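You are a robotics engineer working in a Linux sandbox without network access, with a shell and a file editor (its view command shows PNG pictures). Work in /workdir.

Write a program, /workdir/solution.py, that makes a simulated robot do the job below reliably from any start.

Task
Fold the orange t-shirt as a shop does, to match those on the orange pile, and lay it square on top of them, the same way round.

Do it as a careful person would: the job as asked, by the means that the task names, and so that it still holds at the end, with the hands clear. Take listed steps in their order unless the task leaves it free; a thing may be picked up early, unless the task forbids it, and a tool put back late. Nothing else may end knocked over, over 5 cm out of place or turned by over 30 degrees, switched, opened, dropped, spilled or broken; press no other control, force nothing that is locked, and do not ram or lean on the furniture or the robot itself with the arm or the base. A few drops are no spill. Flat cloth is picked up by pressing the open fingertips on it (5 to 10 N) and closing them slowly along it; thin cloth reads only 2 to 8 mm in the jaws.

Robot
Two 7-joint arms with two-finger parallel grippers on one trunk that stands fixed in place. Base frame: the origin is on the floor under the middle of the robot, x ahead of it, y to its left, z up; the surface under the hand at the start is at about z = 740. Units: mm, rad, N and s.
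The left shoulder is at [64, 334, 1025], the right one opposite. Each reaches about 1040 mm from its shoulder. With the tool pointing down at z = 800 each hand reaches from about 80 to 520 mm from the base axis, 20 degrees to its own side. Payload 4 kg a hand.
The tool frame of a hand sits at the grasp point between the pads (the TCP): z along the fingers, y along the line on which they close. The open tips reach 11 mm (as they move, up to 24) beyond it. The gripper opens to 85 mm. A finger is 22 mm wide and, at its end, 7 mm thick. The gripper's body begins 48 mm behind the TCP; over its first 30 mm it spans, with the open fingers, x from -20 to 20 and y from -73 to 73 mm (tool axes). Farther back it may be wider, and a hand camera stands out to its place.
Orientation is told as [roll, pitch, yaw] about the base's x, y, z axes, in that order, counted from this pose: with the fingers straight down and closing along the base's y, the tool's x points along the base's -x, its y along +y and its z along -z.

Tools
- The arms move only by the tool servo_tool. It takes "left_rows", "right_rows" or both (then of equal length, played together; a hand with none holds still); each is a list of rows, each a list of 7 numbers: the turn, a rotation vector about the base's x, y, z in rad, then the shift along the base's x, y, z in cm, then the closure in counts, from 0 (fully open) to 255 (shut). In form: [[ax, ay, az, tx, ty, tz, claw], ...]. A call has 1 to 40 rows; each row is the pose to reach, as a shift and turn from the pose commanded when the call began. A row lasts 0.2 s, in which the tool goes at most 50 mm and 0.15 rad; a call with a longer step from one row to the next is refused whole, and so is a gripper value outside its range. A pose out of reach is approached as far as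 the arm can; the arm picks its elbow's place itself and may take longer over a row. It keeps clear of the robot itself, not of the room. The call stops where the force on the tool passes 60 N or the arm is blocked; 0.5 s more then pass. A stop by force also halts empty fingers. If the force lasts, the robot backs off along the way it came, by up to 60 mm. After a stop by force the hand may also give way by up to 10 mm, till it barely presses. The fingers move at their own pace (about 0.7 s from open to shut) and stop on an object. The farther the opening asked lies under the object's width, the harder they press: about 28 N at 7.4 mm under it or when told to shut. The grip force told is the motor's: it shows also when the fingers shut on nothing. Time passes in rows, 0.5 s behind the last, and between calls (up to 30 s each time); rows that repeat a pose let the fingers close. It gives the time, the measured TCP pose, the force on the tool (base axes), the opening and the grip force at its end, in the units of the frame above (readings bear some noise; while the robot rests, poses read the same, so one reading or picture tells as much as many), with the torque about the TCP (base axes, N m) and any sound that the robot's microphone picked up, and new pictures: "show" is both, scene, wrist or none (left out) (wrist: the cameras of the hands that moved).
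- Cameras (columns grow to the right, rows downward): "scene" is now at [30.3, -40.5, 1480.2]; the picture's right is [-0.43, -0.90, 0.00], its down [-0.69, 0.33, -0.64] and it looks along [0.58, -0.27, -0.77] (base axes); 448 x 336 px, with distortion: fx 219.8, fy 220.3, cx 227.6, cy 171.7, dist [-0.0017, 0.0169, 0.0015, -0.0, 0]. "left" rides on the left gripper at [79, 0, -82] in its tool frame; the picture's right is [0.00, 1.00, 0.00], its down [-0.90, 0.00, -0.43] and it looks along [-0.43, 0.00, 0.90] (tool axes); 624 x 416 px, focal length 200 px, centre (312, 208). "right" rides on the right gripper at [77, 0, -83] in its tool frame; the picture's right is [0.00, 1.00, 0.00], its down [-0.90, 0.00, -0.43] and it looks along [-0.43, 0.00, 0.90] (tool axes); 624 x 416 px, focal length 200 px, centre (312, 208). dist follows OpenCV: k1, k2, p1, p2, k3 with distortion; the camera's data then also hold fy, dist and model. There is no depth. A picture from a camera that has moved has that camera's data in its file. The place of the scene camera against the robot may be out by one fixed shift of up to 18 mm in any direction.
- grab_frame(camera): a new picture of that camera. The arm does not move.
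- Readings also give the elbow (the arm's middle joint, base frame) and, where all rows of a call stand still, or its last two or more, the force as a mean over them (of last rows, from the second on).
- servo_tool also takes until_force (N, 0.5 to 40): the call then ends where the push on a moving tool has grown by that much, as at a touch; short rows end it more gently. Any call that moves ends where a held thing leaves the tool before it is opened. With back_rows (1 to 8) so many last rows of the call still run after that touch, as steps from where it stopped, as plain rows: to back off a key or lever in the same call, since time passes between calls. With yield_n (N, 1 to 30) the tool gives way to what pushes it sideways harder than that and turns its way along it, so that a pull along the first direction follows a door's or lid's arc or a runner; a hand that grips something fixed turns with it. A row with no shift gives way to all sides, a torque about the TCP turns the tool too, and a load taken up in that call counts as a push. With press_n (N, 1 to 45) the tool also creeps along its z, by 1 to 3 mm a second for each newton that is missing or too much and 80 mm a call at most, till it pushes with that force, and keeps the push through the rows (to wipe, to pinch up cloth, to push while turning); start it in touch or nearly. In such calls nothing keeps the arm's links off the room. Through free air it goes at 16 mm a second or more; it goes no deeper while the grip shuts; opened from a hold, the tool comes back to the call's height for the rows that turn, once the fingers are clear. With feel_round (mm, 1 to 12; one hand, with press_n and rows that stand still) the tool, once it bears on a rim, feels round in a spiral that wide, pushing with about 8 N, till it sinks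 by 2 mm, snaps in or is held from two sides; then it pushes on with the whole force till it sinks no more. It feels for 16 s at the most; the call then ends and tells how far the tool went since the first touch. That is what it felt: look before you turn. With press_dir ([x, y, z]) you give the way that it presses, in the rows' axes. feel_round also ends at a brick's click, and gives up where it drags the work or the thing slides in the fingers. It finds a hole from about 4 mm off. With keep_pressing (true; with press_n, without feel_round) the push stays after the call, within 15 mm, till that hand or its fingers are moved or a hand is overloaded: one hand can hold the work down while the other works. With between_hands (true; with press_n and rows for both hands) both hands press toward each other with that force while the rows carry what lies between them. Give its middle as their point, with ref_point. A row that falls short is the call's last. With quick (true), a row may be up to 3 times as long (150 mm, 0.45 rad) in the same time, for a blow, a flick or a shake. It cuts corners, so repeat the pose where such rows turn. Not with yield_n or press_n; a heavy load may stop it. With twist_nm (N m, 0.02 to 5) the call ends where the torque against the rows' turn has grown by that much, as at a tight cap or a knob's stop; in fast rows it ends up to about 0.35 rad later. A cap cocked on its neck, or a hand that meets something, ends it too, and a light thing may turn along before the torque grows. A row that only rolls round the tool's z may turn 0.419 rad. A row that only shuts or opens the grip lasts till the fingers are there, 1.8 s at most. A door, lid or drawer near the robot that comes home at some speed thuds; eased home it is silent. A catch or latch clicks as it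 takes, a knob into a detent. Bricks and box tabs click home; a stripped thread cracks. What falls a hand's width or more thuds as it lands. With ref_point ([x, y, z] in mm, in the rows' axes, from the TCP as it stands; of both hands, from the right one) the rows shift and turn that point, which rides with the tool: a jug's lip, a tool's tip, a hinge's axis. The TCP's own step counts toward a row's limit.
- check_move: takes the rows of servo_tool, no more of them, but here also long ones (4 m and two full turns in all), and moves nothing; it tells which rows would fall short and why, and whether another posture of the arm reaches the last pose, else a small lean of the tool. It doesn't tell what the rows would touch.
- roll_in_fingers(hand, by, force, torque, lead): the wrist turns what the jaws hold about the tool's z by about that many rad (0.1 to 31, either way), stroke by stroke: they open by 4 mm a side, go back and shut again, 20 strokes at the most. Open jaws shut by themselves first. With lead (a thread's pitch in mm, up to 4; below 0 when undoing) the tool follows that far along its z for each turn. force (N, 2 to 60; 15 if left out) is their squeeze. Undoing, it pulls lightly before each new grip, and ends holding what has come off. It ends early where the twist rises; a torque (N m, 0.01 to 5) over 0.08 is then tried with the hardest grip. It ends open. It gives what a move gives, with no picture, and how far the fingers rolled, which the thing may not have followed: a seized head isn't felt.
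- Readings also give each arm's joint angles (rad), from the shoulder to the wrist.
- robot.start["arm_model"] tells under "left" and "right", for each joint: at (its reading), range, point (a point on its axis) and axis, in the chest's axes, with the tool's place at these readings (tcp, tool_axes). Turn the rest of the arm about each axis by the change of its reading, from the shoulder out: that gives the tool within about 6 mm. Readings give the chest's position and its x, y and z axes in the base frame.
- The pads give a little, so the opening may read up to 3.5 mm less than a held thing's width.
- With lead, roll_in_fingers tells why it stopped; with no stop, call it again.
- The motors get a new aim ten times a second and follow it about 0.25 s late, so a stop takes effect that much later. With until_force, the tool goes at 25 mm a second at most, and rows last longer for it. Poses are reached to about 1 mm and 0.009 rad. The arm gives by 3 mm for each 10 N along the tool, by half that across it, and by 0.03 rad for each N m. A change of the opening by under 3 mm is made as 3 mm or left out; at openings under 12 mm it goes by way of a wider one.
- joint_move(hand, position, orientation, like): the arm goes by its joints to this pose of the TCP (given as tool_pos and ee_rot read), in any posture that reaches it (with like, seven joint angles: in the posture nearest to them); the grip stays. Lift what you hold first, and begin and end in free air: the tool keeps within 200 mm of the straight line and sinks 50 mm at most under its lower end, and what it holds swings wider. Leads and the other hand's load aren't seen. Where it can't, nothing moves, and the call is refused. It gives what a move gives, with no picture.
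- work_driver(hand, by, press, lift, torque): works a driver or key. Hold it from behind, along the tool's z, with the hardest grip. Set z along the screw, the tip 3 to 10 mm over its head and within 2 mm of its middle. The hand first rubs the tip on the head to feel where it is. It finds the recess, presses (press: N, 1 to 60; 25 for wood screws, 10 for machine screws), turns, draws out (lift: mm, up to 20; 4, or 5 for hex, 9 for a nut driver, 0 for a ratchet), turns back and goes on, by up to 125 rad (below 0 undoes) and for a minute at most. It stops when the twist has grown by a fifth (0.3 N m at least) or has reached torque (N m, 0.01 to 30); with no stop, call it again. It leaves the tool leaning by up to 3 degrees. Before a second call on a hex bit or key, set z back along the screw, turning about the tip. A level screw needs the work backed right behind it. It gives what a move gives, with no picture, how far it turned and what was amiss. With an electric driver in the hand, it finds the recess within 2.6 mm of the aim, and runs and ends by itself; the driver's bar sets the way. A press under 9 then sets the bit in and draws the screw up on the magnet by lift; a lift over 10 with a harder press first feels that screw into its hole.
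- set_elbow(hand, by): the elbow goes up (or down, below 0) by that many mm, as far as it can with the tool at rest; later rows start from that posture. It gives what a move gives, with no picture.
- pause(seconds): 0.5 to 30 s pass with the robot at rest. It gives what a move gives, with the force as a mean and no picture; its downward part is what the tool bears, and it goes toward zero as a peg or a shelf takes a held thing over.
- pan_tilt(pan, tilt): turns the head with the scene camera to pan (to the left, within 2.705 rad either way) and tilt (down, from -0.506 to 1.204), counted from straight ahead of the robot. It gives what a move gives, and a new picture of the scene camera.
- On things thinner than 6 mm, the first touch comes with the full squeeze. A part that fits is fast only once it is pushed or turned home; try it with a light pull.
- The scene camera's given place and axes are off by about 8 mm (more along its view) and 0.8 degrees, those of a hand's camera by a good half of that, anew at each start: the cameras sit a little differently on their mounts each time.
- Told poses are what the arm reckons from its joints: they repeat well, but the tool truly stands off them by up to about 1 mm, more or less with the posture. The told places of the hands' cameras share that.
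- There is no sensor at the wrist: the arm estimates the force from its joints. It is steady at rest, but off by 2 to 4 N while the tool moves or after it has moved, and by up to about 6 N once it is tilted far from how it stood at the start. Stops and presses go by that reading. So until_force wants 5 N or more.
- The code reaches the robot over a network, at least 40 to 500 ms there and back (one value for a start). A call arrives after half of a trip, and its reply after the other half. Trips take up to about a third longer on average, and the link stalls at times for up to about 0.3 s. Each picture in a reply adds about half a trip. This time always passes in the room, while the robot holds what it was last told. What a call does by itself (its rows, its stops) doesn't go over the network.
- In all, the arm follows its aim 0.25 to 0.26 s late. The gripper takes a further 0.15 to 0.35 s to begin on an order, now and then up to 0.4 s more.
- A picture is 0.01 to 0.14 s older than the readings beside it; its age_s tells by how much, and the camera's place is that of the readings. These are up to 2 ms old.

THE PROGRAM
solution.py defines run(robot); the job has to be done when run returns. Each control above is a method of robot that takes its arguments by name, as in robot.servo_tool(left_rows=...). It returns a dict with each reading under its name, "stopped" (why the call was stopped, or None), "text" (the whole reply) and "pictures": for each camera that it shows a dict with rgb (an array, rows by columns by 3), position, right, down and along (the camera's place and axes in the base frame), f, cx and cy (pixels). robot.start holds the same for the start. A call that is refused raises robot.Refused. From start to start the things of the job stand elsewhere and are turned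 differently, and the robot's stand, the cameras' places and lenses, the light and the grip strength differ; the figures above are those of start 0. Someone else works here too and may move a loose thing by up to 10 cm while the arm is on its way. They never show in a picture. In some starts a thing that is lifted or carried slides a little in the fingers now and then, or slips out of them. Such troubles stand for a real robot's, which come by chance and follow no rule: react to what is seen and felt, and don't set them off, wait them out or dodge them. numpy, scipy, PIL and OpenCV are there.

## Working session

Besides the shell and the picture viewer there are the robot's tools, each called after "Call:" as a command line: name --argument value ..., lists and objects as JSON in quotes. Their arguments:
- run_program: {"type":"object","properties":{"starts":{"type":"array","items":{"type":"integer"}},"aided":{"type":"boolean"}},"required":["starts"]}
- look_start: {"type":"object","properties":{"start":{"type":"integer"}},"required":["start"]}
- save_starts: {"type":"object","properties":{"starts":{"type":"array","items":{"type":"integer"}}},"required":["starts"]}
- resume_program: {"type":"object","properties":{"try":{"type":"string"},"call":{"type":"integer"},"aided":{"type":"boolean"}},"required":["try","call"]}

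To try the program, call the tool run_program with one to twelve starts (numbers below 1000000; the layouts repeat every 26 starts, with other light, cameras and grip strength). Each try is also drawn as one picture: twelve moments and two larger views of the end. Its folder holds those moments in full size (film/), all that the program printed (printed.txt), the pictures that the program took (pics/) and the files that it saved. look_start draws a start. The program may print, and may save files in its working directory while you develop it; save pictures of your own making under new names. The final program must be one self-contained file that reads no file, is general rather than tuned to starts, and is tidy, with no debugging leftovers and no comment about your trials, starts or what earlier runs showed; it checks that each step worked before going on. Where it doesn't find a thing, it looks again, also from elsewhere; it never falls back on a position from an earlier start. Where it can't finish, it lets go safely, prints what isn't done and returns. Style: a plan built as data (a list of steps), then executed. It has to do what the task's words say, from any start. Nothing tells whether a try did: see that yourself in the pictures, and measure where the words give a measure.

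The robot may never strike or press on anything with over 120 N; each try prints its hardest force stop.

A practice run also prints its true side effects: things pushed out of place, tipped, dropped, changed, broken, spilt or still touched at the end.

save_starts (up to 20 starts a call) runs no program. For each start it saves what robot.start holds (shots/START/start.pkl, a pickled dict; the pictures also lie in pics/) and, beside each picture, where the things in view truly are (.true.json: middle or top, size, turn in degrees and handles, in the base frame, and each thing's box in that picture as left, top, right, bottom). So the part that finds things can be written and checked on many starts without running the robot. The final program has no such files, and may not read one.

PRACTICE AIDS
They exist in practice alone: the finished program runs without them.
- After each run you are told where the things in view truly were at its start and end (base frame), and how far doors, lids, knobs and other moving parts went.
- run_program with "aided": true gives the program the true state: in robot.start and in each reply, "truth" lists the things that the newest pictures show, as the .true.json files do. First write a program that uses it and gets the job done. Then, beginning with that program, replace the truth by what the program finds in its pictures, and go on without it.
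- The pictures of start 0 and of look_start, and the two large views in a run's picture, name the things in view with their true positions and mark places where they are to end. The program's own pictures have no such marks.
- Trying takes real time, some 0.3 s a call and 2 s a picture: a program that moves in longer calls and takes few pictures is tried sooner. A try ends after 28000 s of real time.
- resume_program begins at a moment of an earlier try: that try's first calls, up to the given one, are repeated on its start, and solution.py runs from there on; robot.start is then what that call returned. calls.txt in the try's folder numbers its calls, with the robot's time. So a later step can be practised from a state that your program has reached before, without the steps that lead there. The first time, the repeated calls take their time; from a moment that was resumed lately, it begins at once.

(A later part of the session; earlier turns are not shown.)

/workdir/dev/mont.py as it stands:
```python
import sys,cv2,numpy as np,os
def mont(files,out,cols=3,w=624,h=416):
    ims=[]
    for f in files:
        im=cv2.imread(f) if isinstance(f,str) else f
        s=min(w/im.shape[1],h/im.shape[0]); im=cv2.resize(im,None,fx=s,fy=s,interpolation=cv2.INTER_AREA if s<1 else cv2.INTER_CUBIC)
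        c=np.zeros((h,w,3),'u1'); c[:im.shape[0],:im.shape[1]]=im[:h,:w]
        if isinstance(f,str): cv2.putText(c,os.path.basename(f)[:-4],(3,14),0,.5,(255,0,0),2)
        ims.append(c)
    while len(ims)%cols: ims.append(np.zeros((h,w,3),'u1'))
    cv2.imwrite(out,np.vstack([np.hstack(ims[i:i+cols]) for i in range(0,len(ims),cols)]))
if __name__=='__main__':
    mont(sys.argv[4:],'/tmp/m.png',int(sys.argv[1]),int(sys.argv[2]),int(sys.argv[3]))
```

```bash
cd /workdir; cat src/f_job*
```

```text
# ---------------------------------------------------------------- the job

COLLAR_RIGHT = -90.
SHOULDER_EDGE, CUFF_EDGE = vec(582, 245), vec(530, 318)
SIDE_HELD, HEM_HELD = 540., 464.
SIDE_SPAN = (40., 590.)
STRIP_WIDTHS = vec(262, 286)
FOLD_LOSS = 12.
PILE_DISTANCE = 265.
AWAY = [(340, 720), (385, 600), (450, 460), (550, 310), (690, 165), (880, 110)]


@dataclass
class Hold:
    """A way to take the shirt up with both hands, `length` of cloth apart. `collar` is its bearing once laid again."""
    grips: dict
    length: float
    collar: float = None
    merit: float = 0.
    last: bool = False

    @property
    def across(self):
        return self.grips[LEFT].point - self.grips[RIGHT].point

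    @property
    def span(self):
        """How far apart the hands have to be for the cloth to be taut but not strained."""
        apart = norm(self.across)
        return apart + 15 + np.clip(self.length - apart, 0, .1 * apart)

    def cost(self):
        turn = abs(wrap(bearing(self.across) - 90))
        return contacts(self.grips)[1] + (turn / 60) ** 2 + 100 * (turn > 125) - self.merit


class Job(Site):
    """The steps of the job and their checks."""

    def __init__(self, robot):
        super().__init__(robot)
        self.shirt = self.outline = self.far_edge = self.packet = None
        self.packet_length = 2 * HALF_LENGTH
        self.hangs = self.guesses = 0

    # ---- finding things

    def spot_pile(self, views):
        """Takes the piece of cloth that is most like a folded shirt for the pile."""
        pieces = [piece for piece in TopView(views, *ROOM, (8., PILE_HEIGHT - 5)).pieces(60000.) if len(piece.edge) > 120]
        fits = [FOLDED.fit(piece.edge, Frame(piece.centre, 0.), 90, 40, 0.) for piece in pieces]
        self.pile, score = max(fits, key=lambda fit: fit[1], default=(None, 0.))
        if score < .38:
            self.pile = None
        return self.pile is not None

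    def measure_table(self, views):
        low, high = TopView(views, *ROOM, (0.,)).table_bounds()
        self.low, self.high = low + 15, high - 15

    def work_middle(self, pile_y):
        """The y round which a shirt that lies across the table has room."""
        return min(max(100., pile_y + HALF_WIDTH + 50 + SHIRT_LENGTH / 2), self.high[1] - 100 - SHIRT_LENGTH / 2)

    def aside(self):
        """The y to which the pile has to go to leave room in front of the robot."""
        y = self.pile.origin[1]
        return y if self.work_middle(y) < 200 else max(self.low[1] + HALF_WIDTH - 15, min(y, -400.))

    def survey(self):
        robot, arms = self.robot, self.arms
        early = self.keep(robot.start)
        if not self.spot_pile(early):
            early = []
            for hand in HANDS:
                arms.swing_to(hand, self.lookout(420, SIDE[hand] * 340))
            for pan in (-.8, 0., .8):
                early += self.keep(robot.pan_tilt(pan=pan, tilt=.85))
            self.look(left=450., right=-340.)
            if not self.spot_pile(early + self.views):
                raise Mishap('the pile is not in sight')
        self.measure_table(early)
        self.middle = self.work_middle(self.aside())
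        robot.pan_tilt(pan=math.atan2(self.middle - 60, 620), tilt=.85)
        arms.swing_to(LEFT, self.lookout(420, max(self.middle + 280, arms.tip(RIGHT)[1] + 400)))
        arms.swing_to(RIGHT, self.lookout(420, max(self.pile.origin[1] + 30, -800.)))
        self.look(x=420., right=max(self.pile.origin[1] + 30, -800.))
        views = self.views + [view for view in early if view.name != 'scene']
        for _ in range(2):
            calibrate(views, self.fixes, self.low, self.high)
        self.measure_table(views)

    def check_survey(self):
        if not self.find_pile():
            raise Mishap('the pile is not where it was first seen')
        turned = self.pile.moved((0, 0), 180)
        if neckline(self.views, turned, PILE_HEIGHT) > .03 + 2 * neckline(self.views, self.pile, PILE_HEIGHT) > .03:
            self.pile = turned

    # ---- moving the pile

    def disturb_pile(self):
        """Notes where the pile belongs before it is first moved."""
        self.look_at_pile()
        if not self.find_pile():
            raise Mishap('the pile is not in sight')
        self.home = self.home or self.pile

    def straighten_pile(self):
        if self.home and abs(wrap(self.pile.angle - self.home.angle)) > 8:
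            self.carry_pile(Frame(vec(self.home.origin[0], self.pile.origin[1]), self.home.angle))

    def make_room(self):
        if self.pile.origin[1] - self.aside() > 40:
            self.disturb_pile()
            self.straighten_pile()
            self.push_pile(Frame(vec(self.pile.origin[0], self.aside()), self.pile.angle))
        self.middle = self.work_middle(self.pile.origin[1])
        self.look()

    def check_room(self):
        if self.pile.origin[1] - self.aside() > 60:
            raise Mishap('the pile is still in the way')

    # ---- opening the shirt out

    def pair(self, x, height, span):
        """Both hands level, `span` apart across the table."""
        y = min(self.middle + 30 + max(span - 620, 0) / 2, self.high[1] - 115 - span / 2)
        return {hand: Aim(above((x, y + SIDE[hand] * span / 2), height), 0., vec(30, 0)) for hand in HANDS}

    def hang(self, piece, attempt):
        """Hangs the shirt from one corner, trails it along the table and takes its lowest point with the other hand.

        Returns the length of cloth between the hands."""
        arms, choices = self.arms, []
        for corner in piece.corners(6, 25.) or [piece.farthest(-X)]:
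            grip = self.corner_grip(corner, 28., skew=66.)
            cost, hand = min((contacts({hand: grip})[1] + 3 * (hand == RIGHT), hand) for hand in HANDS)
            choices.append((cost - corner.turn / 20 - norm(corner.point - piece.centre) / 50, hand, grip))
        choices.sort(key=lambda choice: choice[0])
        choices = [choice for choice in choices if choice[0] < choices[0][0] + 20][:3]
        _, hand, grip = choices[attempt % len(choices)]
        other, way = OTHER[hand], SIDE[hand]
        x = max(480., self.low[0] + 170)
        end = min(max(self.middle + 370, 520.), self.high[1] + 60) if hand == LEFT else self.middle - 330
        if way * (arms.tip(other)[1] - grip.point[1]) > -350:
            arms.move({other: self.lookout(420, grip.point[1] - way * 420)}, slack=200.)
        pinch(arms, {hand: grip})
        start = end - way * 630
        watch = self.lookout(x - 90, start - way * 230)
        arms.move({hand: Aim(above((grip.point + (x, start)) / 2, 450), 0.), other: self.lookout(420, min(way * start - 450, way * arms.tip(other)[1]) * way)},
                  {hand: Aim(above((x, start), 860), None, vec(40, 0))}, {'rows': 3}, slack=120.)
        self.keep(arms.move({hand: Aim(above((x, start + way * 60), 760), None, vec(30, 0))},
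                            {hand: Aim(above((x, end), 200)), other: watch}, {'rows': 1}, show='both', slack=80.))
        self.views = [view for view in self.views if view.name != hand]
        tail = min((piece.farthest(-way * Y) for piece in self.cloth((2., 14.))[1]), key=lambda corner: way * corner.point[1])
        pinch(arms, {other: self.corner_grip(tail, 28., skew=66.)})
        return norm((arms.tip(LEFT) - arms.tip(RIGHT))[:2]) + 85

    def guessed_holds(self, piece):
        """Holds for an outline that is not recognised.

        A broad one is taken by its near corners. A triangle has a hem corner at its sharper end and a sleeve at its apex."""
        if piece.area > .65 * SHIRT.area:
            yield Hold({hand: self.corner_grip(piece.farthest(vec(-1, .8 * SIDE[hand])), 32.) for hand in HANDS}, SIDE_HELD)
        elif piece.area > .33 * SHIRT.area and np.ptp(piece.points[:, 1]) > 600:
            ends = {hand: piece.farthest(vec(.3, SIDE[hand])) for hand in HANDS}
            sharp = min(HANDS, key=lambda h: np.ptp(piece.points[np.abs(piece.points[:, 1] - ends[h].point[1]) < 150, 0]))
            apex = piece.farthest(-X).point
            shoulder = piece.corner_at(apex + 130 * unit(ends[OTHER[sharp]].point - apex), 4)
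            yield Hold({sharp: self.corner_grip(ends[sharp], 32.), OTHER[sharp]: self.corner_grip(shoulder, 28.)},
                       SIDE_HELD, SIDE[sharp] * COLLAR_RIGHT)

    def hem_corner(self, piece, frame, side):
        point = frame.place((0, side * HALF_HEM))
        near = [corner for corner in piece.corners() if norm(corner.point - point) < 75]
        return min(near, key=lambda corner: norm(corner.point - point), default=None)

    def shirt_holds(self, top, piece, frame, face_up):
        """Holds by a side, and by the hem where the collar points to the left and the shirt has to be turned."""
        hems = {side: self.hem_corner(piece, frame, side) for side in (1, -1)}
        hem_hand = LEFT if abs(wrap(COLLAR_RIGHT - frame.angle)) < 118 else RIGHT
        if hem_hand == RIGHT and all(hems.values()):
            for side in (1, -1):
                yield Hold({LEFT: self.corner_grip(hems[side], 32.), RIGHT: self.corner_grip(hems[-side], 32.)}, HEM_HELD, 0., 30.)
        for side, hem in hems.items():
            if hem:
                whole = fullness(top, piece, frame, side)
                edge = frame.place(SHOULDER_EDGE * (1, side))
                seam = piece.distance(edge) < 35
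                shoulder = piece.corner_at(edge, 4) if seam else piece.farthest(vec(1, .8 * side) @ frame.axes)
                grips = {hem_hand: self.corner_grip(hem, 32.), OTHER[hem_hand]: self.corner_grip(shoulder, 28.)}
                last = hem_hand == LEFT and face_up == (side < 0) and seam and whole > .65 and piece.area > .5 * SHIRT.area
                far = (frame.axes[1] @ X) * side > .7
                yield Hold(grips, SIDE_HELD, SIDE[hem_hand] * COLLAR_RIGHT, 12 * whole + 2 * last - 3 * far, last)

    def lift(self, height, span):
        """Lifts what both hands hold, brings them level and draws them `span` apart."""
        arms = self.arms
        middle, across = (arms.tip(LEFT) + arms.tip(RIGHT)) / 2, arms.tip(LEFT) - arms.tip(RIGHT)
        goal = sum(aim.tip for aim in self.pair(520, height, span).values()) / 2
        turn, yaws = wrap(90 - bearing(across)), {hand: arms.aim[hand].yaw for hand in HANDS}
        legs = []
        for share, rise in ((.1, .3), (.45, .65), (.8, .9), (1., 1.)):
            length, drop = norm(across) + share * (span - norm(across)), (1 - rise) * across[2]
            half = np.append(toward(bearing(across) + share * turn) * math.sqrt(length ** 2 - drop ** 2), drop) / 2
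            centre = middle + vec(share, share, rise) * (goal - middle)
            legs.append({hand: Aim(centre + SIDE[hand] * half, (1 - share) * yaws[hand], share * vec(50, 0)) for hand in HANDS})
        arms.move(*legs, {'rows': 2}, slack=60.)

    def lay_away(self, span, top):
        """Trails the shirt onto the table, away from the robot; the hands end low at its far edge.

        It is swung back while it hangs clear, and touches down as it moves away, so that no sleeve gets under it."""
        self.lift(top, span)
        shift = max(self.low[0] - 330, 0.)
        far = AWAY[-1][0] + shift
        while far > 700 and max(least_strain(hand, aim.tip) for hand, aim in self.pair(far, 60, span).items()) > .3:
            far -= 10
        shift += max(far - AWAY[-1][0] - shift, -30.)
        legs = [self.pair(x + shift, height, span) for x, height in AWAY[:-1] if height <= top]
        self.keep(self.arms.move(*legs, {'speed': 300, **self.pair(far, AWAY[-1][1], span)}, {'rows': 1}, show='scene', slack=50.))

    def lay_toward(self, span):
        """Trails the shirt, held by its hem, onto the table toward the robot; returns its frame."""
        self.lift(730, span)
        near = max(self.low[0] + 75, 320.)
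        self.arms.move(self.pair(860, 720, span), self.pair(820, 600, span), self.pair(near + 110, 120, span),
                       {'speed': 200, **self.pair(near, 14, span)}, slack=50.)
        return Frame((self.arms.tip(LEFT) + self.arms.tip(RIGHT))[:2] / 2 - 20 * X, 0.)

    def recognise(self, piece):
        """The frame of a shirt as it was laid, leaving out its rolled far edge, and how well the rest fits."""
        edge = piece.edge[piece.edge[:, 0] < np.percentile(piece.points[:, 0], 97) - 60]
        if len(edge) < 100:
            return None, 0.
        fits = [SHIRT.fit(edge, Frame(piece.centre - SHIRT.middle, 0.), 180, 180)]
        if self.shirt:
            frame, score = SHIRT.fit(edge, self.shirt, 15, 70)
            fits.append((frame, score + .08))
        return max(fits, key=lambda fit: fit[1])

    def choose_hold(self):
        """The best two-handed hold for the shirt as it lies now, if there is one."""
        self.find_pile()
        top, (piece, *_) = self.cloth()
        holds = []
        if piece.area > .45 * SHIRT.area:
            frame, score = self.recognise(piece)
            if score > .38:
                holds = list(self.shirt_holds(top, piece, frame, shows_print(self.views, frame.moved((PRINT_U, 0)))))
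        holds = [hold for hold in holds if hold.cost() < 30]
        if not holds and self.guesses < 3:
            self.guesses += 1
            holds = [hold for hold in self.guessed_holds(piece) if hold.cost() < 30]
        return min(holds, key=Hold.cost, default=None)

    def open_out(self):
        """Takes the shirt up and lays it out again, until it comes to lie face down with its far edge still in the hands."""
        arms = self.arms
        for _ in range(12):
            hold, self.shirt = self.choose_hold(), None
            if not hold:
                self.hangs, self.guesses = self.hangs + 1, 0
                self.lay_away(self.hang(self.cloth((2., 14.))[1][0], self.hangs - 1), 620)
            else:
                pinch(arms, hold.grips)
                if hold.collar == 0:
                    self.shirt = self.lay_toward(hold.span)
                    self.look(*release(arms, -X), x=480.)
                    continue
                self.lay_away(hold.span, 730)
                if hold.collar:
                    hand = LEFT if hold.collar == COLLAR_RIGHT else RIGHT
                    self.shirt = Frame(arms.tip(hand)[:2] + vec(-165, 20 * SIDE[hand]), hold.collar)
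                if hold.last:
                    return
            arms.move({'speed': 200, **{hand: Aim(above(arms.tip(hand), 30), None, arms.aim[hand].lean) for hand in HANDS}}, slack=50.)
            arms.holding = set()
            self.look({'rows': 3, **{hand: Aim(gap=34.) for hand in HANDS}},
                      {hand: Aim(arms.tip(hand) + vec(-10, SIDE[hand] * 25, 110)) for hand in HANDS})
        raise Mishap('the shirt would not lie flat')

    def check_open(self):
        if len(self.arms.holding) < 2:
            raise Mishap('the shirt is no longer in the hands')
        edge = np.vstack([piece.edge for piece in self.cloth()[1]])
        edge = edge[self.shirt.local(edge)[:, 1] < 60]
        frame, score = SHIRT.fit(edge, self.shirt, 10, 60) if len(edge) > 100 else (None, 0.)
        if score < .3:
            raise Mishap('the shirt does not lie flat')
        self.shirt = spine(edge, frame, 60)[0]

    # ---- folding

    def finish_flap(self, side, goal):
        """Looks at the fold of a flap that is still in the hands, draws it in to the `goal` line and lets go."""
        arms, frame = self.arms, self.shirt
        inward = -side * frame.axes[1]
        try:
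            excess = side * (border(self.cloth((3., 16.))[1], frame, 1, side, SIDE_SPAN) - goal)
        except Mishap:
            excess = vec(10, 10)
        pulls = {hand: np.clip(1.9 * np.interp(frame.local(arms.tip(hand))[0], SIDE_SPAN, excess), -12, 70) for hand in HANDS}
        arms.move({'speed': 100, **{hand: replace(arms.aim[hand], tip=above(arms.tip(hand)[:2] + pull * inward, 20))
                                    for hand, pull in pulls.items()}})
        self.look(*release(arms, inward), x=frame.origin[0] - 150)

    def fold_far_side(self):
        """Brings the edge that is still in the hands back over the shirt."""
        arms, frame, legs = self.arms, self.shirt, {}
        for hand in HANDS:
            u, v = frame.local(arms.tip(hand))
            end = min(265 - v, v - 10)
            legs[hand] = [Aim(above(frame.place((u, place)), height), None, vec(lean, 0))
                          for place, height, lean in (((v + end) / 2, 75, 30), (end + 10, 48, 35), (end, 28, 40))]
        self.keep(arms.move({'speed': 200, **legs}, {'rows': 1}, show='both'))
        self.finish_flap(1, STRIP_WIDTHS / 2)

    def check_far_side(self):
        top, (piece, *_) = self.cloth((3., 10.))
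        frame, score = SHIRT.fit(piece.edge[self.shirt.local(piece.edge)[:, 1] < 100], self.shirt, 10, 60)
        self.shirt, length = spine(piece.edge, frame, 110)
        self.far_edge, self.outline = border([piece], self.shirt, 1, 1, SIDE_SPAN), piece
        if shows_print(self.views, frame.moved((PRINT_U, 0))):
            raise Mishap('the shirt lies face up')
        if score < .4 or fullness(top, piece, frame, -1) < .8 or abs(length - NECK_U) > 30:
            raise Mishap('the shirt does not lie flat')
        if np.abs(self.far_edge - STRIP_WIDTHS / 2).max() > 25:
            raise Mishap('the far side is not folded in straight')

    def strip_x(self):
        """The x along which the narrow shirt is folded and stacked."""
        return max(520., self.low[0] + HALF_WIDTH + 30)

    def fold_near_side(self):
        """Takes the near hem corner and cuff, draws the shirt nearer by them and folds them in."""
        arms, frame, piece = self.arms, self.shirt, self.outline
        hem = self.hem_corner(piece, frame, -1)
        if not hem:
            raise Mishap('the near corner of the hem is not in sight')
        cuff = piece.corner_at(frame.place(CUFF_EDGE * (1, -1)), 4) if CUFF_EDGE[0] > 500 else piece.farthest(vec(.2, -1) @ frame.axes)
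        pinch(arms, {LEFT: self.corner_grip(hem, 32.), RIGHT: self.corner_grip(cuff, 30.)})
        held = {hand: frame.local(arms.tip(hand)) for hand in HANDS}
        outline = Pattern(frame.local(piece.points))
        nearer = Frame(vec(self.strip_x(), frame.origin[1]), COLLAR_RIGHT)
        smoothing = {LEFT: vec(-10, 4), RIGHT: vec(22, -14)}
        self.keep(arms.move({'speed': 160, **{hand: [Aim(above(at.place(uv + smoothing[hand]), 45)) for at in (frame, nearer)]
                                              for hand, uv in held.items()}}, {'rows': 1}, show='scene'))
        edge = np.vstack([part.edge for part in self.cloth((3., 10.))[1]])
        edge = edge[nearer.local(edge)[:, 1] > -60]
        seen, score = outline.fit(edge, nearer, 5, 30, 0.) if len(edge) > 60 else (None, 0.)
        self.shirt = frame = seen if score > .5 else nearer
        goal, legs = self.far_edge - STRIP_WIDTHS, {}
        for hand, margin in ((LEFT, 8), (RIGHT, 34)):
            u, v = frame.local(arms.tip(hand))
            line = np.interp(u, SIDE_SPAN, goal) - margin
            legs[hand] = arc(arms.tip(hand)[:2], frame.place((u - .6 * smoothing[hand][0], 2 * line - v)), .8 * (line - v) - 25, (45, 32))
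        self.keep(arms.move({'speed': 220, **legs}, {'rows': 1}, show='both'))
        self.finish_flap(-1, goal)

    def straight(self, piece, frame, span):
        """The frame midway between a piece's long edges, and its widths at both ends of a span."""
        far, near = (border([piece], frame, 1, sign, span) for sign in (1, -1))
        a, b = np.column_stack([span, (far + near) / 2])
        return frame.moved(a - a[0] * (b - a) / (b - a)[0], bearing(b - a)), far - near

    def check_strip(self):
        self.outline = piece = self.cloth((3., 14.))[1][0]
        frame, widths = self.straight(piece, self.shirt, SIDE_SPAN)
        self.shirt = frame = frame.moved((border([piece], frame, 0, -1, (-110, 110)).mean(), 0))
        uv = frame.local(piece.points)
        if (np.abs(widths - STRIP_WIDTHS).max() > 25 or np.abs(uv[:, 1]).max() > widths.max() / 2 + 22
                or abs(uv[:, 0].max() - SHIRT_LENGTH) > 35):
            raise Mishap('the sides are not folded in straight')

    def end_grips(self, frame, spots, outs, onward, **options):
        """Two grips side by side at one end of the shirt, in the hands that reach them and the places `onward` best."""
        choices = []
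        for sides in ({LEFT: -1, RIGHT: 1}, {LEFT: 1, RIGHT: -1}):
            grips = {hand: self.grip(frame.place(spots[side]), outs[side] @ frame.axes, **options) for hand, side in sides.items()}
            aims, cost = contacts(grips)
            legs = [{hand: Aim(above(grip.point + shift, height)) for hand, grip in grips.items()} for shift, height in onward]
            start = {hand: complete(hand, self.arms.aim[hand], aim) for hand, (aim, _) in aims.items()}
            choices.append((cost + 20 * route(start, legs)[2], grips))
        return min(choices, key=lambda choice: choice[0])[1]

    def fold_length(self):
        """Takes both shoulders, draws the strip along by them and lays them over on the hem."""
        arms, frame = self.arms, self.shirt
        length = frame.local(self.outline.points)[:, 0].max()
        hem_y = max(min(290., self.high[1] - 90), self.pile.origin[1] + PILE_DISTANCE + 300)
        draw, u = max(frame.origin[1] - hem_y, 0.), length - 62
        end = length - FOLD_LOSS - 4 * HALF_LENGTH + 62 + 8
        ahead = frame.axes[0]
        grips = self.end_grips(frame, {side: (u, side * 108) for side in (1, -1)}, {side: vec(1, .5 * side) for side in (1, -1)},
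                               [((draw - 40) * ahead, 120), ((draw + end - u) * ahead, 30)], gap=56.)
        pinch(arms, grips)
        held = {hand: frame.local(arms.tip(hand))[1] * 1.05 for hand in HANDS}
        frame = frame.moved((draw, 0))
        self.keep(arms.move({'speed': 160, **{hand: Aim(above(frame.place((u - 35, v)), 120)) for hand, v in held.items()}},
                            {'rows': 1}, show='scene'))
        try:
            frame = frame.moved((np.clip(border(self.cloth((3., 14.))[1], frame, 0, -1, (-110, 110)).mean(), -40, 40), 0))
        except Mishap:
            pass
        arms.move({'speed': 220, **{hand: arc(arms.tip(hand)[:2], frame.place((end, v)), .8 * (u - end) / 2 - 70, (120, 26), 10)
                                    for hand, v in held.items()}})
        self.packet = frame.moved((end - 62 + HALF_LENGTH, 0), 180)
        self.look(*release(arms, -ahead), x=400., left=self.packet.origin[1] + 200, right=self.packet.origin[1] - 200)

    def check_packet(self):
        piece = self.cloth((4., 28.))[1][0]
        frame, widths = self.straight(piece, Frame(piece.centre, self.packet.angle), (-140, 110))
        uv = frame.local(piece.points)
        ends = vec(border([piece], frame, 0, -1, (-110, 110)).mean(), uv[:, 0].max())
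        self.packet, self.packet_length = frame.moved((ends.mean(), 0)), np.ptp(ends)
        if np.abs(widths - 2 * HALF_WIDTH).max() > 30 or abs(self.packet_length - 2 * HALF_LENGTH) > 30:
            raise Mishap('the folded shirt is not the size of those on the pile')
        if not shows_print(self.views, self.packet.moved((-25, 0)), 28.):
            raise Mishap('the front of the folded shirt is not up')

    # ---- stacking

    def berth(self):
        """Where the pile stands in line with the folded shirt, ready for it."""
        return self.packet.moved((-self.packet_length / 2 - PILE_DISTANCE, 0))

    def turn_pile(self):
        self.disturb_pile()
        goal = self.berth()
        if abs(wrap(self.pile.angle - goal.angle)) > 45 and goal.origin[1] - self.pile.origin[1] > 50:
            self.push_pile(Frame(vec(self.pile.origin[0], goal.origin[1]), self.pile.angle))
        self.carry_pile(goal)

    def check_berth(self):
        self.check_packet()
        if abs(self.packet.local(self.pile.origin)[1]) > 30 or abs(wrap(self.pile.angle - self.packet.angle)) > 8:
            raise Mishap('the pile is not in line with the folded shirt')

    def stack(self):
        """Draws the folded shirt up onto the pile by its fold."""
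        arms, packet, pile = self.arms, self.packet, self.pile
        u = 28 - self.packet_length / 2
        grips = self.end_grips(packet, {side: (u, side * 115) for side in (1, -1)}, {side: vec(-1, 0) for side in (1, -1)},
                               [(pile.origin - packet.origin, PILE_HEIGHT + 10)], gap=52., skew=22.)
        pinch(arms, grips)
        legs = {}
        for hand, grip in grips.items():
            v = packet.local(grip.point)[1]
            legs[hand] = [Aim(above(spot, height)) for spot, height in (
                (packet.place((u - 45, v)), 90), (packet.place((u - 130, v)), 125), (pile.place((u + 130, v)), 125),
                (pile.place((u + 40, v)), 80), (pile.place((u, v)), PILE_HEIGHT + 12))]
        arms.move({'speed': 150, **legs})
        self.pile_height = 1.5 * PILE_HEIGHT
        self.look_at_pile(*release(arms, -pile.axes[0]))

    def check_stack(self):
        pieces = TopView(self.views, self.pile.origin - 450, self.pile.origin + 450, (8., 52.)).pieces()
        if not pieces or FOLDED.beyond(self.pile.local(pieces[0].points)).max() > 28:
            raise Mishap('the shirt does not lie square on the pile')
        if any(piece.area > 15000 for piece in pieces[1:]):
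            raise Mishap('the shirt is not on the pile')

    def put_pile_back(self):
        self.look_at_pile()
        self.find_pile()
        self.straighten_pile()
        if abs(self.pile.origin[1] - self.home.origin[1]) > 15:
            self.push_pile(self.home)
        if self.pile_is_off():
            self.carry_pile(self.home)

    def pile_is_off(self):
        return norm(self.pile.origin - self.home.origin) > 30 or abs(wrap(self.pile.angle - self.home.angle)) > 10

    def check_home(self):
        if self.pile_is_off():
            raise Mishap('the pile is not back in its place')
```

```bash
cd /workdir; cat dev/rep.py; ls runs/027_start6 runs/027_start6/film; cut -c1-200 runs/027_start6/log.txt
```

```text
"""Offline replay of a recorded run."""
import sys,pickle,glob,cv2,numpy as np,importlib.util,os,io,contextlib
sys.path.insert(0,'/workdir/dev')
from mont import mont
def records(run):
    out=[]
    with open(glob.glob(f'/workdir/runs/{run}/replies.pkl')[0],'rb') as f:
        while True:
            try: out.append(pickle.load(f))
            except EOFError: return out
def full(r):
    r=dict(r); r['pictures']={c:{k:(cv2.imdecode(v,1) if k=='rgb' else v) for k,v in p.items()} for c,p in r.get('pictures',{}).items()}; return r
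def module(path):
    sp=importlib.util.spec_from_file_location('sol',path); m=importlib.util.module_from_spec(sp); sys.modules['sol']=m; sp.loader.exec_module(m); return m
class Refused(Exception): pass
class End(BaseException): pass
class Replay:
    Refused=Refused; offline=True
    def __init__(s,run): s.R=records(run); s.i=0; s.start=full(s.R[0][3])
    def __getattr__(s,name):
        def call(**kw):
            s.i+=1
            if s.i>=len(s.R) or s.R[s.i][1]!=name: raise End
            r=s.R[s.i][3]
            if 'refused' in r: raise Refused(r['refused'])
            return full(r)
        return call
def shirt(r):
    for t in r.get('truth') or []:
        if 'neck' in t: return t
def draw(t,items=(),px_=2.5):
    num=0;den=1e-6
    for v in t.views:
        w,rgb,c,tb=v.from_above(t.grid,v.rgb,v.cloth,v.table); w=(w*(c+tb+.01*(rgb.sum(-1)>0)))**2; num=num+rgb*w[...,None]; den=den+w
    im=(num/(den[...,None]+1e-12))[:,:,::-1].astype('u1').copy()
    def px(p): return np.round((np.atleast_2d(p)[:,:2]-t.low)/px_)[:,::-1].astype(np.int32)
    for kind,p,col in items:
        if kind=='poly': cv2.polylines(im,[px(p)],True,col,1)
        if kind=='dots':
            for q in px(p): im[np.clip(q[1],0,im.shape[0]-1),np.clip(q[0],0,im.shape[1]-1)]=col
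        if kind=='ring':
            for q in px(p): cv2.circle(im,tuple(map(int,q)),3,col,1)
    return im[::-1,::-1].copy()
def label(im,text): cv2.putText(im,text,(3,16),0,.5,(255,255,255),2); return im
runs/027_start6:
calls.txt
film
film.png
log.txt
pics
printed.txt
replies.pkl
solution.py
state_0.pkl
state_12.pkl
state_33.pkl
state_36.pkl
state_4.pkl
state_43.pkl
state_49.pkl
state_61.pkl
state_69.pkl
state_75.pkl
state_80.pkl

runs/027_start6/film:
00_0s.png
01_22s.png
02_41s.png
03_59s.png
04_85s.png
05_117s.png
06_135s.png
07_160s.png
08_193s.png
09_219s.png
10_262s.png
11_294s.png
== step 0 find the table, the pile and the shirt after call 0
      . fit (Fr(566,-64,-1.4) 0.687) 
  1 [   5|  1.5] _run_code/survey           pan_tilt  pic
      T [[517, 455, 742], [648, 411, 741], [550, 328, 743], [587, 481, 741]] neck [783, 365, 749] open 0.13 top 881.0
  2 [  19| 11.2] survey/swing_to            joint_mov l[416, 530, 1150] F3 g85.3  
  3 [  35| 21.1] survey/swing_to            joint_mov r[416, -34, 1151] F1 g85.3  
  4 [  40| 22.1] survey/look                 l[416, 530, 1150] F3 g85.3 r[417, -33, 1150] F1 g85.3  pic
      T [[517, 455, 742], [648, 411, 741], [550, 328, 743], [587, 481, 741]] neck [783, 365, 749] open 0.13 top 881.0
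      . fit (Fr(567,-61,-0.0) 0.684) 
      . find_pile True Fr(567,-61,-0.0)
      . neckline 0.0165 
      . neckline 0.15 
== step 1 make room on the table after call 4
  5 [  47| 24.5] look_at_pile/look           l[413, 358, 1151] F1 g85.3 r[413, -121, 1150] F1 g85.3  pic
      T [[517, 455, 742], [648, 411, 741], [550, 328, 743], [587, 481, 741]] neck [783, 365, 749] open 0.13 top 881.0
      . fit (Fr(567,-62,-0.2) 0.659) 
      . find_pile True Fr(567,-62,-0.2)
  6 [  52| 27.2] make_room/push_pile         r[417, -451, 1149] F1 g85.3  
  7 [  57| 30.4] push_pile/slide_pile        l[543, 116, 842] F2 g85.3  
  8 [  59| 31.2] push_pile/slide_pile        l[543, 116, 818] F3 g85.3  
  9 [  63| 34.2] push_pile/slide_pile        l[543, 116, 759] F2 g85.3  
 10 [  69| 37.1] push_pile/slide_pile        l[542, -108, 758] F2 g85.3  
 11 [  77| 40.9] look_at_pile/look           l[414, 155, 1151] F3 g85.3 r[414, -324, 1150] F1 g85.3  pic
      T [[517, 455, 742], [648, 411, 741], [550, 328, 743], [587, 481, 741]] neck [783, 365, 749] open 0.13 top 881.0
      . fit (Fr(568,-269,0.6) 0.732) 
      . find_pile True Fr(568,-269,0.6)
 12 [  82| 43.5] make_room/look              l[536, 539, 1150] F3 g85.3 r[536, -21, 1149] F1 g85.3  pic
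      T [[517, 455, 742], [648, 411, 741], [550, 328, 743], [587, 481, 741]] neck [783, 365, 749] open 0.13 top 881.0
== step 2 lay the shirt out face down after call 12
      . fit (Fr(569,-264,-0.1) 0.688) 
      . find_pile True Fr(569,-264,-0.1)
      . choose_hold None 
 13 [  86| 46.2] hang/pinch                  l[516, 444, 840] F2 g46.4  
 14 [  89| 48.4] pinch/settle               set_elbow l[516, 444, 841] F4 g46.4  
 15 [ 155| 51.3] hang/pinch                  l[537, 437, 786] F3 g2.4  
 16 [ 269| 55.5] open_out/hang               l[456, 3, 1604] F6 g2.4 r[416, -451, 1150] F1 g85.3  
 17 [ 333| 58.9] open_out/hang               l[478, 628, 963] F3 g2.4 r[387, -230, 1150] F1 g85.3  pic
      T [[494, 629, 933], [432, 377, 742], [478, -36, 742], [461, 272, 746]] neck [525, 84, 742] open 0.29 top 952.0
 18 [ 367| 60.9] hang/pinch                  r[496, -50, 840] F1 g46.4  
 19 [ 422| 63.9] hang/pinch                  r[500, -28, 786] F1 g2.4  
      . hang 742 
 20 [ 481| 66.7] lay_away/lift               l[502, 718, 1377] F5 g2.4 r[502, -21, 1376] F1 g2.4  
 21 [ 575| 71.2] open_out/lay_away           l[864, 718, 868] F4 g2.4 r[864, -21, 868] F1 g2.4  pic
      T [[895, 722, 856], [586, 413, 750], [868, -32, 839], [454, 495, 746]] neck [568, 138, 742] open 0.62 top 865.0
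 22 [ 615| 73.0] _run_code/open_out          l[864, 718, 788] F4 g2.4 r[865, -21, 787] F1 g2.4  
 23 [ 677| 77.7] open_out/look               l[536, 539, 1151] F2 g85.3 r[538, -23, 1149] F1 g85.3  pic
      T [[888, 734, 752], [586, 412, 750], [891, -45, 755], [454, 495, 746]] neck [568, 138, 742] open 0.66 top 775.0
      . fit (Fr(571,-265,-0.4) 0.726) 
      . find_pile True Fr(571,-265,-0.4)
      . fit (Fr(1077,540,-141.9) 0.694) 
      . shows_print False 
      . fullness 0.826 
      . choose_hold Hold(collar -90.0 merit 10 last=False span 555 ['l[898, 722]', 'r[492, 400]']) 
 24 [ 683| 81.3] open_out/pinch              l[882, 749, 839] F3 g50.0 r[467, 400, 842] F1 g46.4  
 25 [ 749| 85.0] open_out/pinch              l[877, 725, 786] F3 g2.7 r[488, 390, 788] F1 g2.7  
 26 [ 839| 89.7] lay_away/lift               l[501, 566, 1484] F5 g2.7 r[501, 6, 1482] F3 g2.7  
 27 [ 926| 94.6] open_out/lay_away           l[868, 566, 870] F5 g2.7 r[865, 8, 867] F1 g2.7  pic
      T [[867, 567, 845], [498, 607, 753], [322, 96, 708], [823, 33, 814]] neck [643, -53, 742] open 0.82 top 856.0
 28 [ 949| 96.3] _run_code/open_out          l[868, 565, 790] F1 g2.7 r[864, 11, 787] F2 g2.7  
 29 [ 979|100.7] open_out/look               l[537, 538, 1150] F3 g85.3 r[536, -21, 1149] F0 g85.3  pic
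      T [[899, 561, 746], [498, 607, 753], [322, 96, 708], [835, 29, 751]] neck [643, -54, 742] open 0.87 top 769.0
      . fit (Fr(568,-264,-0.6) 0.716) 
      . find_pile True Fr(568,-264,-0.6)
      . fit (Fr(725,579,-98.3) 0.547) 
      . fit (Fr(725,579,-98.2) 0.547) 
      . shows_print True 
      . fullness 0.939 
      . choose_hold Hold(collar -90.0 merit 13 last=True span 555 ['l[516, 584]', 'r[388, 67]']) 
 30 [ 983|103.9] open_out/pinch              l[504, 606, 840] F2 g50.5 r[376, 49, 839] F1 g46.4  
 31 [1019|107.4] open_out/pinch              l[516, 584, 788] F2 g2.4 r[389, 68, 786] F2 g2.7  
 32 [1074|111.2] lay_away/lift               l[500, 566, 1484] F5 g2.4 r[501, 6, 1482] F2 g2.7  
 33 [1161|116.7] open_out/lay_away           l[867, 566, 870] F2 g2.4 r[865, 9, 868] F2 g2.7  pic
      T [[537, 596, 742], [874, 566, 862], [819, 10, 785], [353, 72, 743]] neck [703, -65, 743] open 0.8 top 870.0
      . fit (Fr(743,567,-94.5) 0.359) 
      . fit (Fr(688,579,-88.9) 0.922) 
      . spine (Fr(749,567,-94.4) 639) 
== step 3 fold in the far side after call 33
 34 [1199|118.9] _run_code/fold_far_side     l[857, 567, 788] F2 g2.4 r[784, 17, 786] F1 g2.7  pic
      T [[537, 596, 742], [864, 567, 780], [819, 16, 757], [353, 72, 743]] neck [700, -66, 742] open 0.8 top 796.0
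      . border [152, 158] 
 35 [1230|121.1] fold_far_side/finish_flap   l[817, 569, 780] F2 g2.4 r[755, 20, 778] F1 g2.7  
 36 [1271|125.9] finish_flap/look            l[595, 539, 1149] F2 g85.3 r[596, -21, 1149] F1 g84.8  pic
      T [[537, 596, 742], [815, 583, 764], [797, 20, 766], [353, 72, 743]] neck [700, -66, 742] open 0.78 top 793.0
      . fit (Fr(732,585,-92.0) 0.512) 
      . fit (Fr(684,585,-88.4) 0.847) 
      . spine (Fr(748,584,-94.1) 650) 
      . border [141, 153] 
      . shows_print False 
      . fullness 0.884 
== step 4 fold in the near side after call 36
 37 [1275|129.1] fold_near_side/pinch        l[516, 587, 840] F2 g50.5 r[343, 94, 839] F1 g48.1  
 38 [1325|132.6] fold_near_side/pinch        l[533, 568, 787] F4 g3.2 r[366, 98, 786] F1 g3.2  
 39 [1368|135.4] _run_code/fold_near_side    l[310, 563, 809] F2 g3.2 r[160, 50, 808] F2 g3.2  pic
      T [[323, 576, 775], [599, 574, 761], [605, 15, 766], [162, 28, 778]] neck [511, -78, 742] open 0.77 top 797.0
      . fit (Fr(529,573,-91.3) 0.874) 
 40 [1427|138.9] _run_code/fold_near_side    l[489, 553, 796] F3 g3.2 r[544, 55, 795] F1 g2.7  pic
      T [[494, 565, 762], [599, 575, 761], [605, 15, 766], [542, 30, 773]] neck [511, -78, 742] open 0.56 top 793.0
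      . border [-154, -166] 
 41 [1505|141.2] fold_near_side/finish_flap  l[551, 552, 784] F1 g3.2 r[604, 53, 783] F1 g2.7  
 42 [1589|146.0] finish_flap/look            l[376, 538, 1150] F3 g85.3 r[376, -21, 1149] F1 g85.3  pic
      T [[554, 559, 749], [600, 574, 761], [636, 9, 755], [608, 36, 768]] neck [511, -79, 742] open 0.53 top 802.0
 43 [1591|147.8] look/settle                set_elbow r[377, -21, 1150] F1 g85.3  
      . border [129, 170] 
      . border [-124, -131] 
      . straight (Fr(530,573,-89.5) [253, 302]) 
      . border [-3, -1] 
== step 5 fold the collar half over after call 43
 44 [1597|151.7] fold_length/pinch           l[413, -57, 840] F3 g55.9 r[669, -46, 840] F2 g56.4  
 45 [1599|153.1] pinch/settle               set_elbow r[669, -45, 840] F1 g56.4  
 46 [1681|156.8] fold_length/pinch           l[425, -32, 788] F1 g2.7 r[642, -37, 788] F1 g2.4  
 47 [1759|159.5] _run_code/fold_length       l[424, -270, 884] F1 g2.7 r[652, -286, 878] F1 g2.4  pic
      T [[585, 305, 749], [632, 319, 760], [631, -226, 842], [601, -205, 832]] neck [515, -297, 807] open 0.49 top 885.0
 48 [1860|164.2] _run_code/fold_length       l[419, 320, 790] F1 g2.7 r[639, 305, 785] F1 g2.4  
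 49 [1938|169.4] fold_length/look            l[398, 393, 1151] F2 g85.3 r[397, -7, 1150] F1 g85.3  pic
      T [[584, 289, 748], [620, 303, 751], [602, 210, 753], [524, 172, 754]] neck [510, 323, 763] open 0.28 top 791.0
      . border [130, 156] 
      . border [-145, -143] 
      . straight (Fr(545,192,93.6) [275, 299]) 
      . border [-162, -165] 
      . shows_print True 
== step 6 set the pile in line with the shirt after call 49
 50 [1944|172.5] look_at_pile/look           l[414, 156, 1150] F2 g85.3 r[415, -323, 1149] F1 g85.3  pic
      T [[584, 289, 748], [620, 303, 751], [602, 210, 753], [524, 172, 754]] neck [510, 323, 763] open 0.28 top 791.0
      . fit (Fr(568,-269,0.5) 0.727) 
      . find_pile True Fr(568,-269,0.5)
 51 [1950|176.6] carry_pile/slide_pile       l[616, -90, 843] F3 g85.3 r[620, -446, 843] F2 g85.3  
 52 [1953|179.4] slide_pile/settle          set_elbow l[616, -90, 843] F2 g85.3  
 53 [1956|181.8] slide_pile/settle          set_elbow r[620, -446, 843] F2 g85.3  
 54 [1958|182.7] carry_pile/slide_pile       l[616, -89, 818] F3 g85.3 r[620, -446, 818] F1 g85.3  
 55 [1962|185.7] carry_pile/slide_pile       l[616, -90, 758] F2 g85.3 r[620, -446, 758] F0 g85.3  
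 56 [1972|189.5] carry_pile/slide_pile       l[413, -193, 764] F3 g85.3 r[730, -175, 766] F1 g85.3  
 57 [1979|192.6] look_at_pile/look           l[418, 185, 1150] F4 g85.3 r[418, -296, 1150] F1 g85.3  pic
      T [[584, 289, 748], [620, 303, 751], [602, 210, 753], [524, 172, 754]] neck [510, 323, 763] open 0.28 top 791.0
      . fit (Fr(567,-239,84.3) 0.624) 
      . find_pile True Fr(567,-239,84.3)
      . border [138, 151] 
      . border [-137, -148] 
      . straight (Fr(546,191,93.8) [275, 299]) 
      . border [-165, -163] 
      . shows_print True 
setback: the pile is not in line with the folded shirt
 58 [1981|194.0] _run_code/let_go            l[418, 185, 1150] F4 g85.3 r[418, -296, 1150] F1 g85.3  
 59 [1988|197.9] let_go/look                 l[536, 539, 1150] F3 g85.3 r[537, -20, 1150] F1 g85.3  pic
      T [[584, 289, 748], [620, 303, 751], [602, 210, 753], [524, 172, 754]] neck [510, 323, 763] open 0.28 top 791.0
 60 [1991|199.9] look/settle                set_elbow l[536, 539, 1151] F3 g85.3  
 61 [1994|201.4] look/settle                set_elbow r[537, -21, 1150] F0 g85.3  
      . border [143, 147] 
      . border [-138, -152] 
      . straight (Fr(550,191,92.6) [281, 298]) 
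      . border [-158, -165] 
      . shows_print True 
== step 6 set the pile in line with the shirt after call 61
 62 [1999|203.9] look_at_pile/look           l[413, 181, 1150] F2 g85.3 r[413, -299, 1150] F0 g85.3  pic
      T [[584, 289, 748], [620, 303, 751], [602, 210, 753], [524, 172, 754]] neck [510, 323, 763] open 0.28 top 791.0
      . fit (Fr(567,-240,84.3) 0.63) 
      . find_pile True Fr(567,-240,84.3)
 63 [2007|208.7] carry_pile/slide_pile       l[394, -171, 845] F1 g85.3 r[753, -207, 850] F1 g85.3  
 64 [2008|209.7] carry_pile/slide_pile       l[394, -171, 820] F2 g85.3 r[753, -208, 824] F1 g85.3  
 65 [2012|212.7] carry_pile/slide_pile       l[394, -171, 760] F2 g85.3 r[752, -208, 764] F1 g85.3  
 66 [2015|214.2] carry_pile/slide_pile       l[412, -190, 763] F2 g85.3 r[727, -178, 766] F3 g85.3  
 67 [2022|219.0] look_at_pile/look           l[416, 186, 1151] F2 g85.3 r[415, -295, 1150] F2 g85.3  pic
      T [[584, 289, 748], [620, 303, 751], [602, 210, 753], [524, 172, 754]] neck [510, 323, 763] open 0.28 top 791.0
      . fit (Fr(565,-238,85.2) 0.626) 
      . find_pile True Fr(565,-238,85.2)
      . border [135, 153] 
      . border [-140, -146] 
      . straight (Fr(546,191,93.8) [275, 299]) 
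      . border [-165, -162] 
      . shows_print True 
setback: the pile is not in line with the folded shirt
 68 [2024|220.4] _run_code/let_go            l[416, 185, 1150] F2 g85.3 r[416, -295, 1150] F2 g85.3  
 69 [2028|223.3] let_go/look                 l[537, 538, 1150] F3 g85.3 r[537, -22, 1149] F1 g85.3  pic
      T [[584, 289, 748], [620, 303, 751], [602, 210, 753], [524, 172, 754]] neck [510, 323, 763] open 0.28 top 791.0
      . border [143, 147] 
      . border [-137, -154] 
      . straight (Fr(551,191,92.3) [280, 301]) 
      . border [-157, -166] 
      . shows_print True 
== step 6 set the pile in line with the shirt after call 69
 70 [2033|226.6] look_at_pile/look           l[412, 182, 1151] F3 g85.3 r[412, -296, 1150] F1 g85.3  pic
      T [[584, 289, 748], [620, 303, 751], [602, 210, 753], [524, 172, 754]] neck [510, 323, 763] open 0.28 top 791.0
      . fit (Fr(566,-238,85.2) 0.634) 
      . find_pile True Fr(566,-238,85.2)
 71 [2037|231.2] carry_pile/slide_pile       l[392, -174, 847] F3 g85.3 r[753, -206, 850] F1 g85.3  
 72 [2038|232.7] carry_pile/slide_pile       l[392, -172, 821] F1 g85.3 r[751, -204, 824] F1 g85.3  
 73 [2041|235.8] carry_pile/slide_pile       l[392, -172, 761] F3 g85.3 r[751, -204, 764] F1 g85.3  
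 74 [2044|238.2] carry_pile/slide_pile       l[410, -189, 764] F2 g85.3 r[726, -178, 765] F3 g85.3  
 75 [2052|243.0] look_at_pile/look           l[414, 185, 1151] F2 g85.3 r[413, -296, 1149] F1 g85.3  pic
      T [[584, 289, 748], [620, 303, 751], [602, 210, 753], [524, 172, 754]] neck [510, 323, 763] open 0.28 top 791.0
      . fit (Fr(565,-237,85.9) 0.617) 
      . find_pile True Fr(565,-237,85.9)
      . border [135, 153] 
      . border [-140, -145] 
      . straight (Fr(546,191,93.9) [275, 298]) 
      . border [-165, -163] 
      . shows_print True 
== step 7 draw the shirt onto the pile after call 75
 76 [2057|247.2] stack/pinch                 l[661, 39, 841] F1 g52.4 r[436, 22, 840] F1 g52.1  
 77 [2132|251.4] stack/pinch                 l[668, 63, 787] F3 g6.8 r[434, 48, 788] F2 g6.5  
 78 [2293|255.6] _run_code/stack             l[665, -374, 811] F7 g6.5 r[440, -380, 815] F5 g6.5  
 79 [2429|262.0] look_at_pile/look           l[412, 184, 1151] F1 g84.8 r[412, -297, 1150] F1 g85.3  pic
      T [[632, -145, 788], [672, -147, 789], [637, -226, 787], [552, -243, 788]] neck [561, -62, 781] open 0.31 top 817.0
 80 [2431|263.6] look/settle                set_elbow r[412, -296, 1150] F1 g85.3  
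== step 8 put the pile back after call 80
 81 [2433|264.6] look_at_pile/look           l[412, 184, 1151] F2 g84.8 r[412, -296, 1150] F1 g85.3  pic
      T [[632, -145, 788], [672, -147, 789], [637, -226, 787], [552, -243, 788]] neck [561, -62, 781] open 0.31 top 817.0
      . fit (Fr(564,-233,87.3) 0.526) 
      . find_pile True Fr(564,-233,87.3)
 82 [2437|268.2] carry_pile/slide_pile       l[388, -174, 847] F2 g84.8 r[748, -192, 850] F1 g85.3  
 83 [2438|269.5] slide_pile/settle          set_elbow r[748, -192, 850] F2 g85.3  
 84 [2440|271.1] carry_pile/slide_pile       l[388, -173, 822] F1 g84.8 r[747, -193, 824] F1 g85.3  
 85 [2470|274.0] carry_pile/slide_pile       l[388, -173, 761] F1 g84.8 r[747, -193, 764] F1 g85.3  
 86 [2569|277.5] carry_pile/slide_pile       l[618, -75, 759] F3 g85.3 r[616, -390, 757] F2 g85.3  
 87 [2597|280.7] look_at_pile/look           l[414, 188, 1150] F2 g84.8 r[414, -293, 1150] F1 g85.3  pic
      T [[656, -292, 787], [659, -330, 786], [576, -300, 784], [551, -220, 788]] neck [734, -213, 781] open 0.31 top 820.0
      . fit (Fr(565,-237,3.1) 0.665) 
      . find_pile True Fr(565,-237,3.1)
 88 [2598|281.6] put_pile_back/push_pile     l[417, 226, 1150] F2 g84.8  
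 89 [2601|284.4] push_pile/slide_pile        r[550, -416, 842] F1 g85.3  
 90 [2602|285.2] push_pile/slide_pile        r[550, -416, 818] F1 g85.3  
 91 [2608|288.1] push_pile/slide_pile        r[550, -416, 757] F1 g85.3  
 92 [2667|290.7] push_pile/slide_pile        r[542, -218, 758] F3 g85.3  
 93 [2687|293.7] look_at_pile/look           l[413, 359, 1150] F3 g84.8 r[414, -121, 1150] F1 g85.3  pic
      T [[655, -122, 787], [656, -160, 786], [574, -126, 784], [553, -46, 788]] neck [736, -47, 781] open 0.31 top 820.0
      . fit (Fr(564,-70,-3.6) 0.606) 
      . find_pile True Fr(564,-70,-3.6)
done
```

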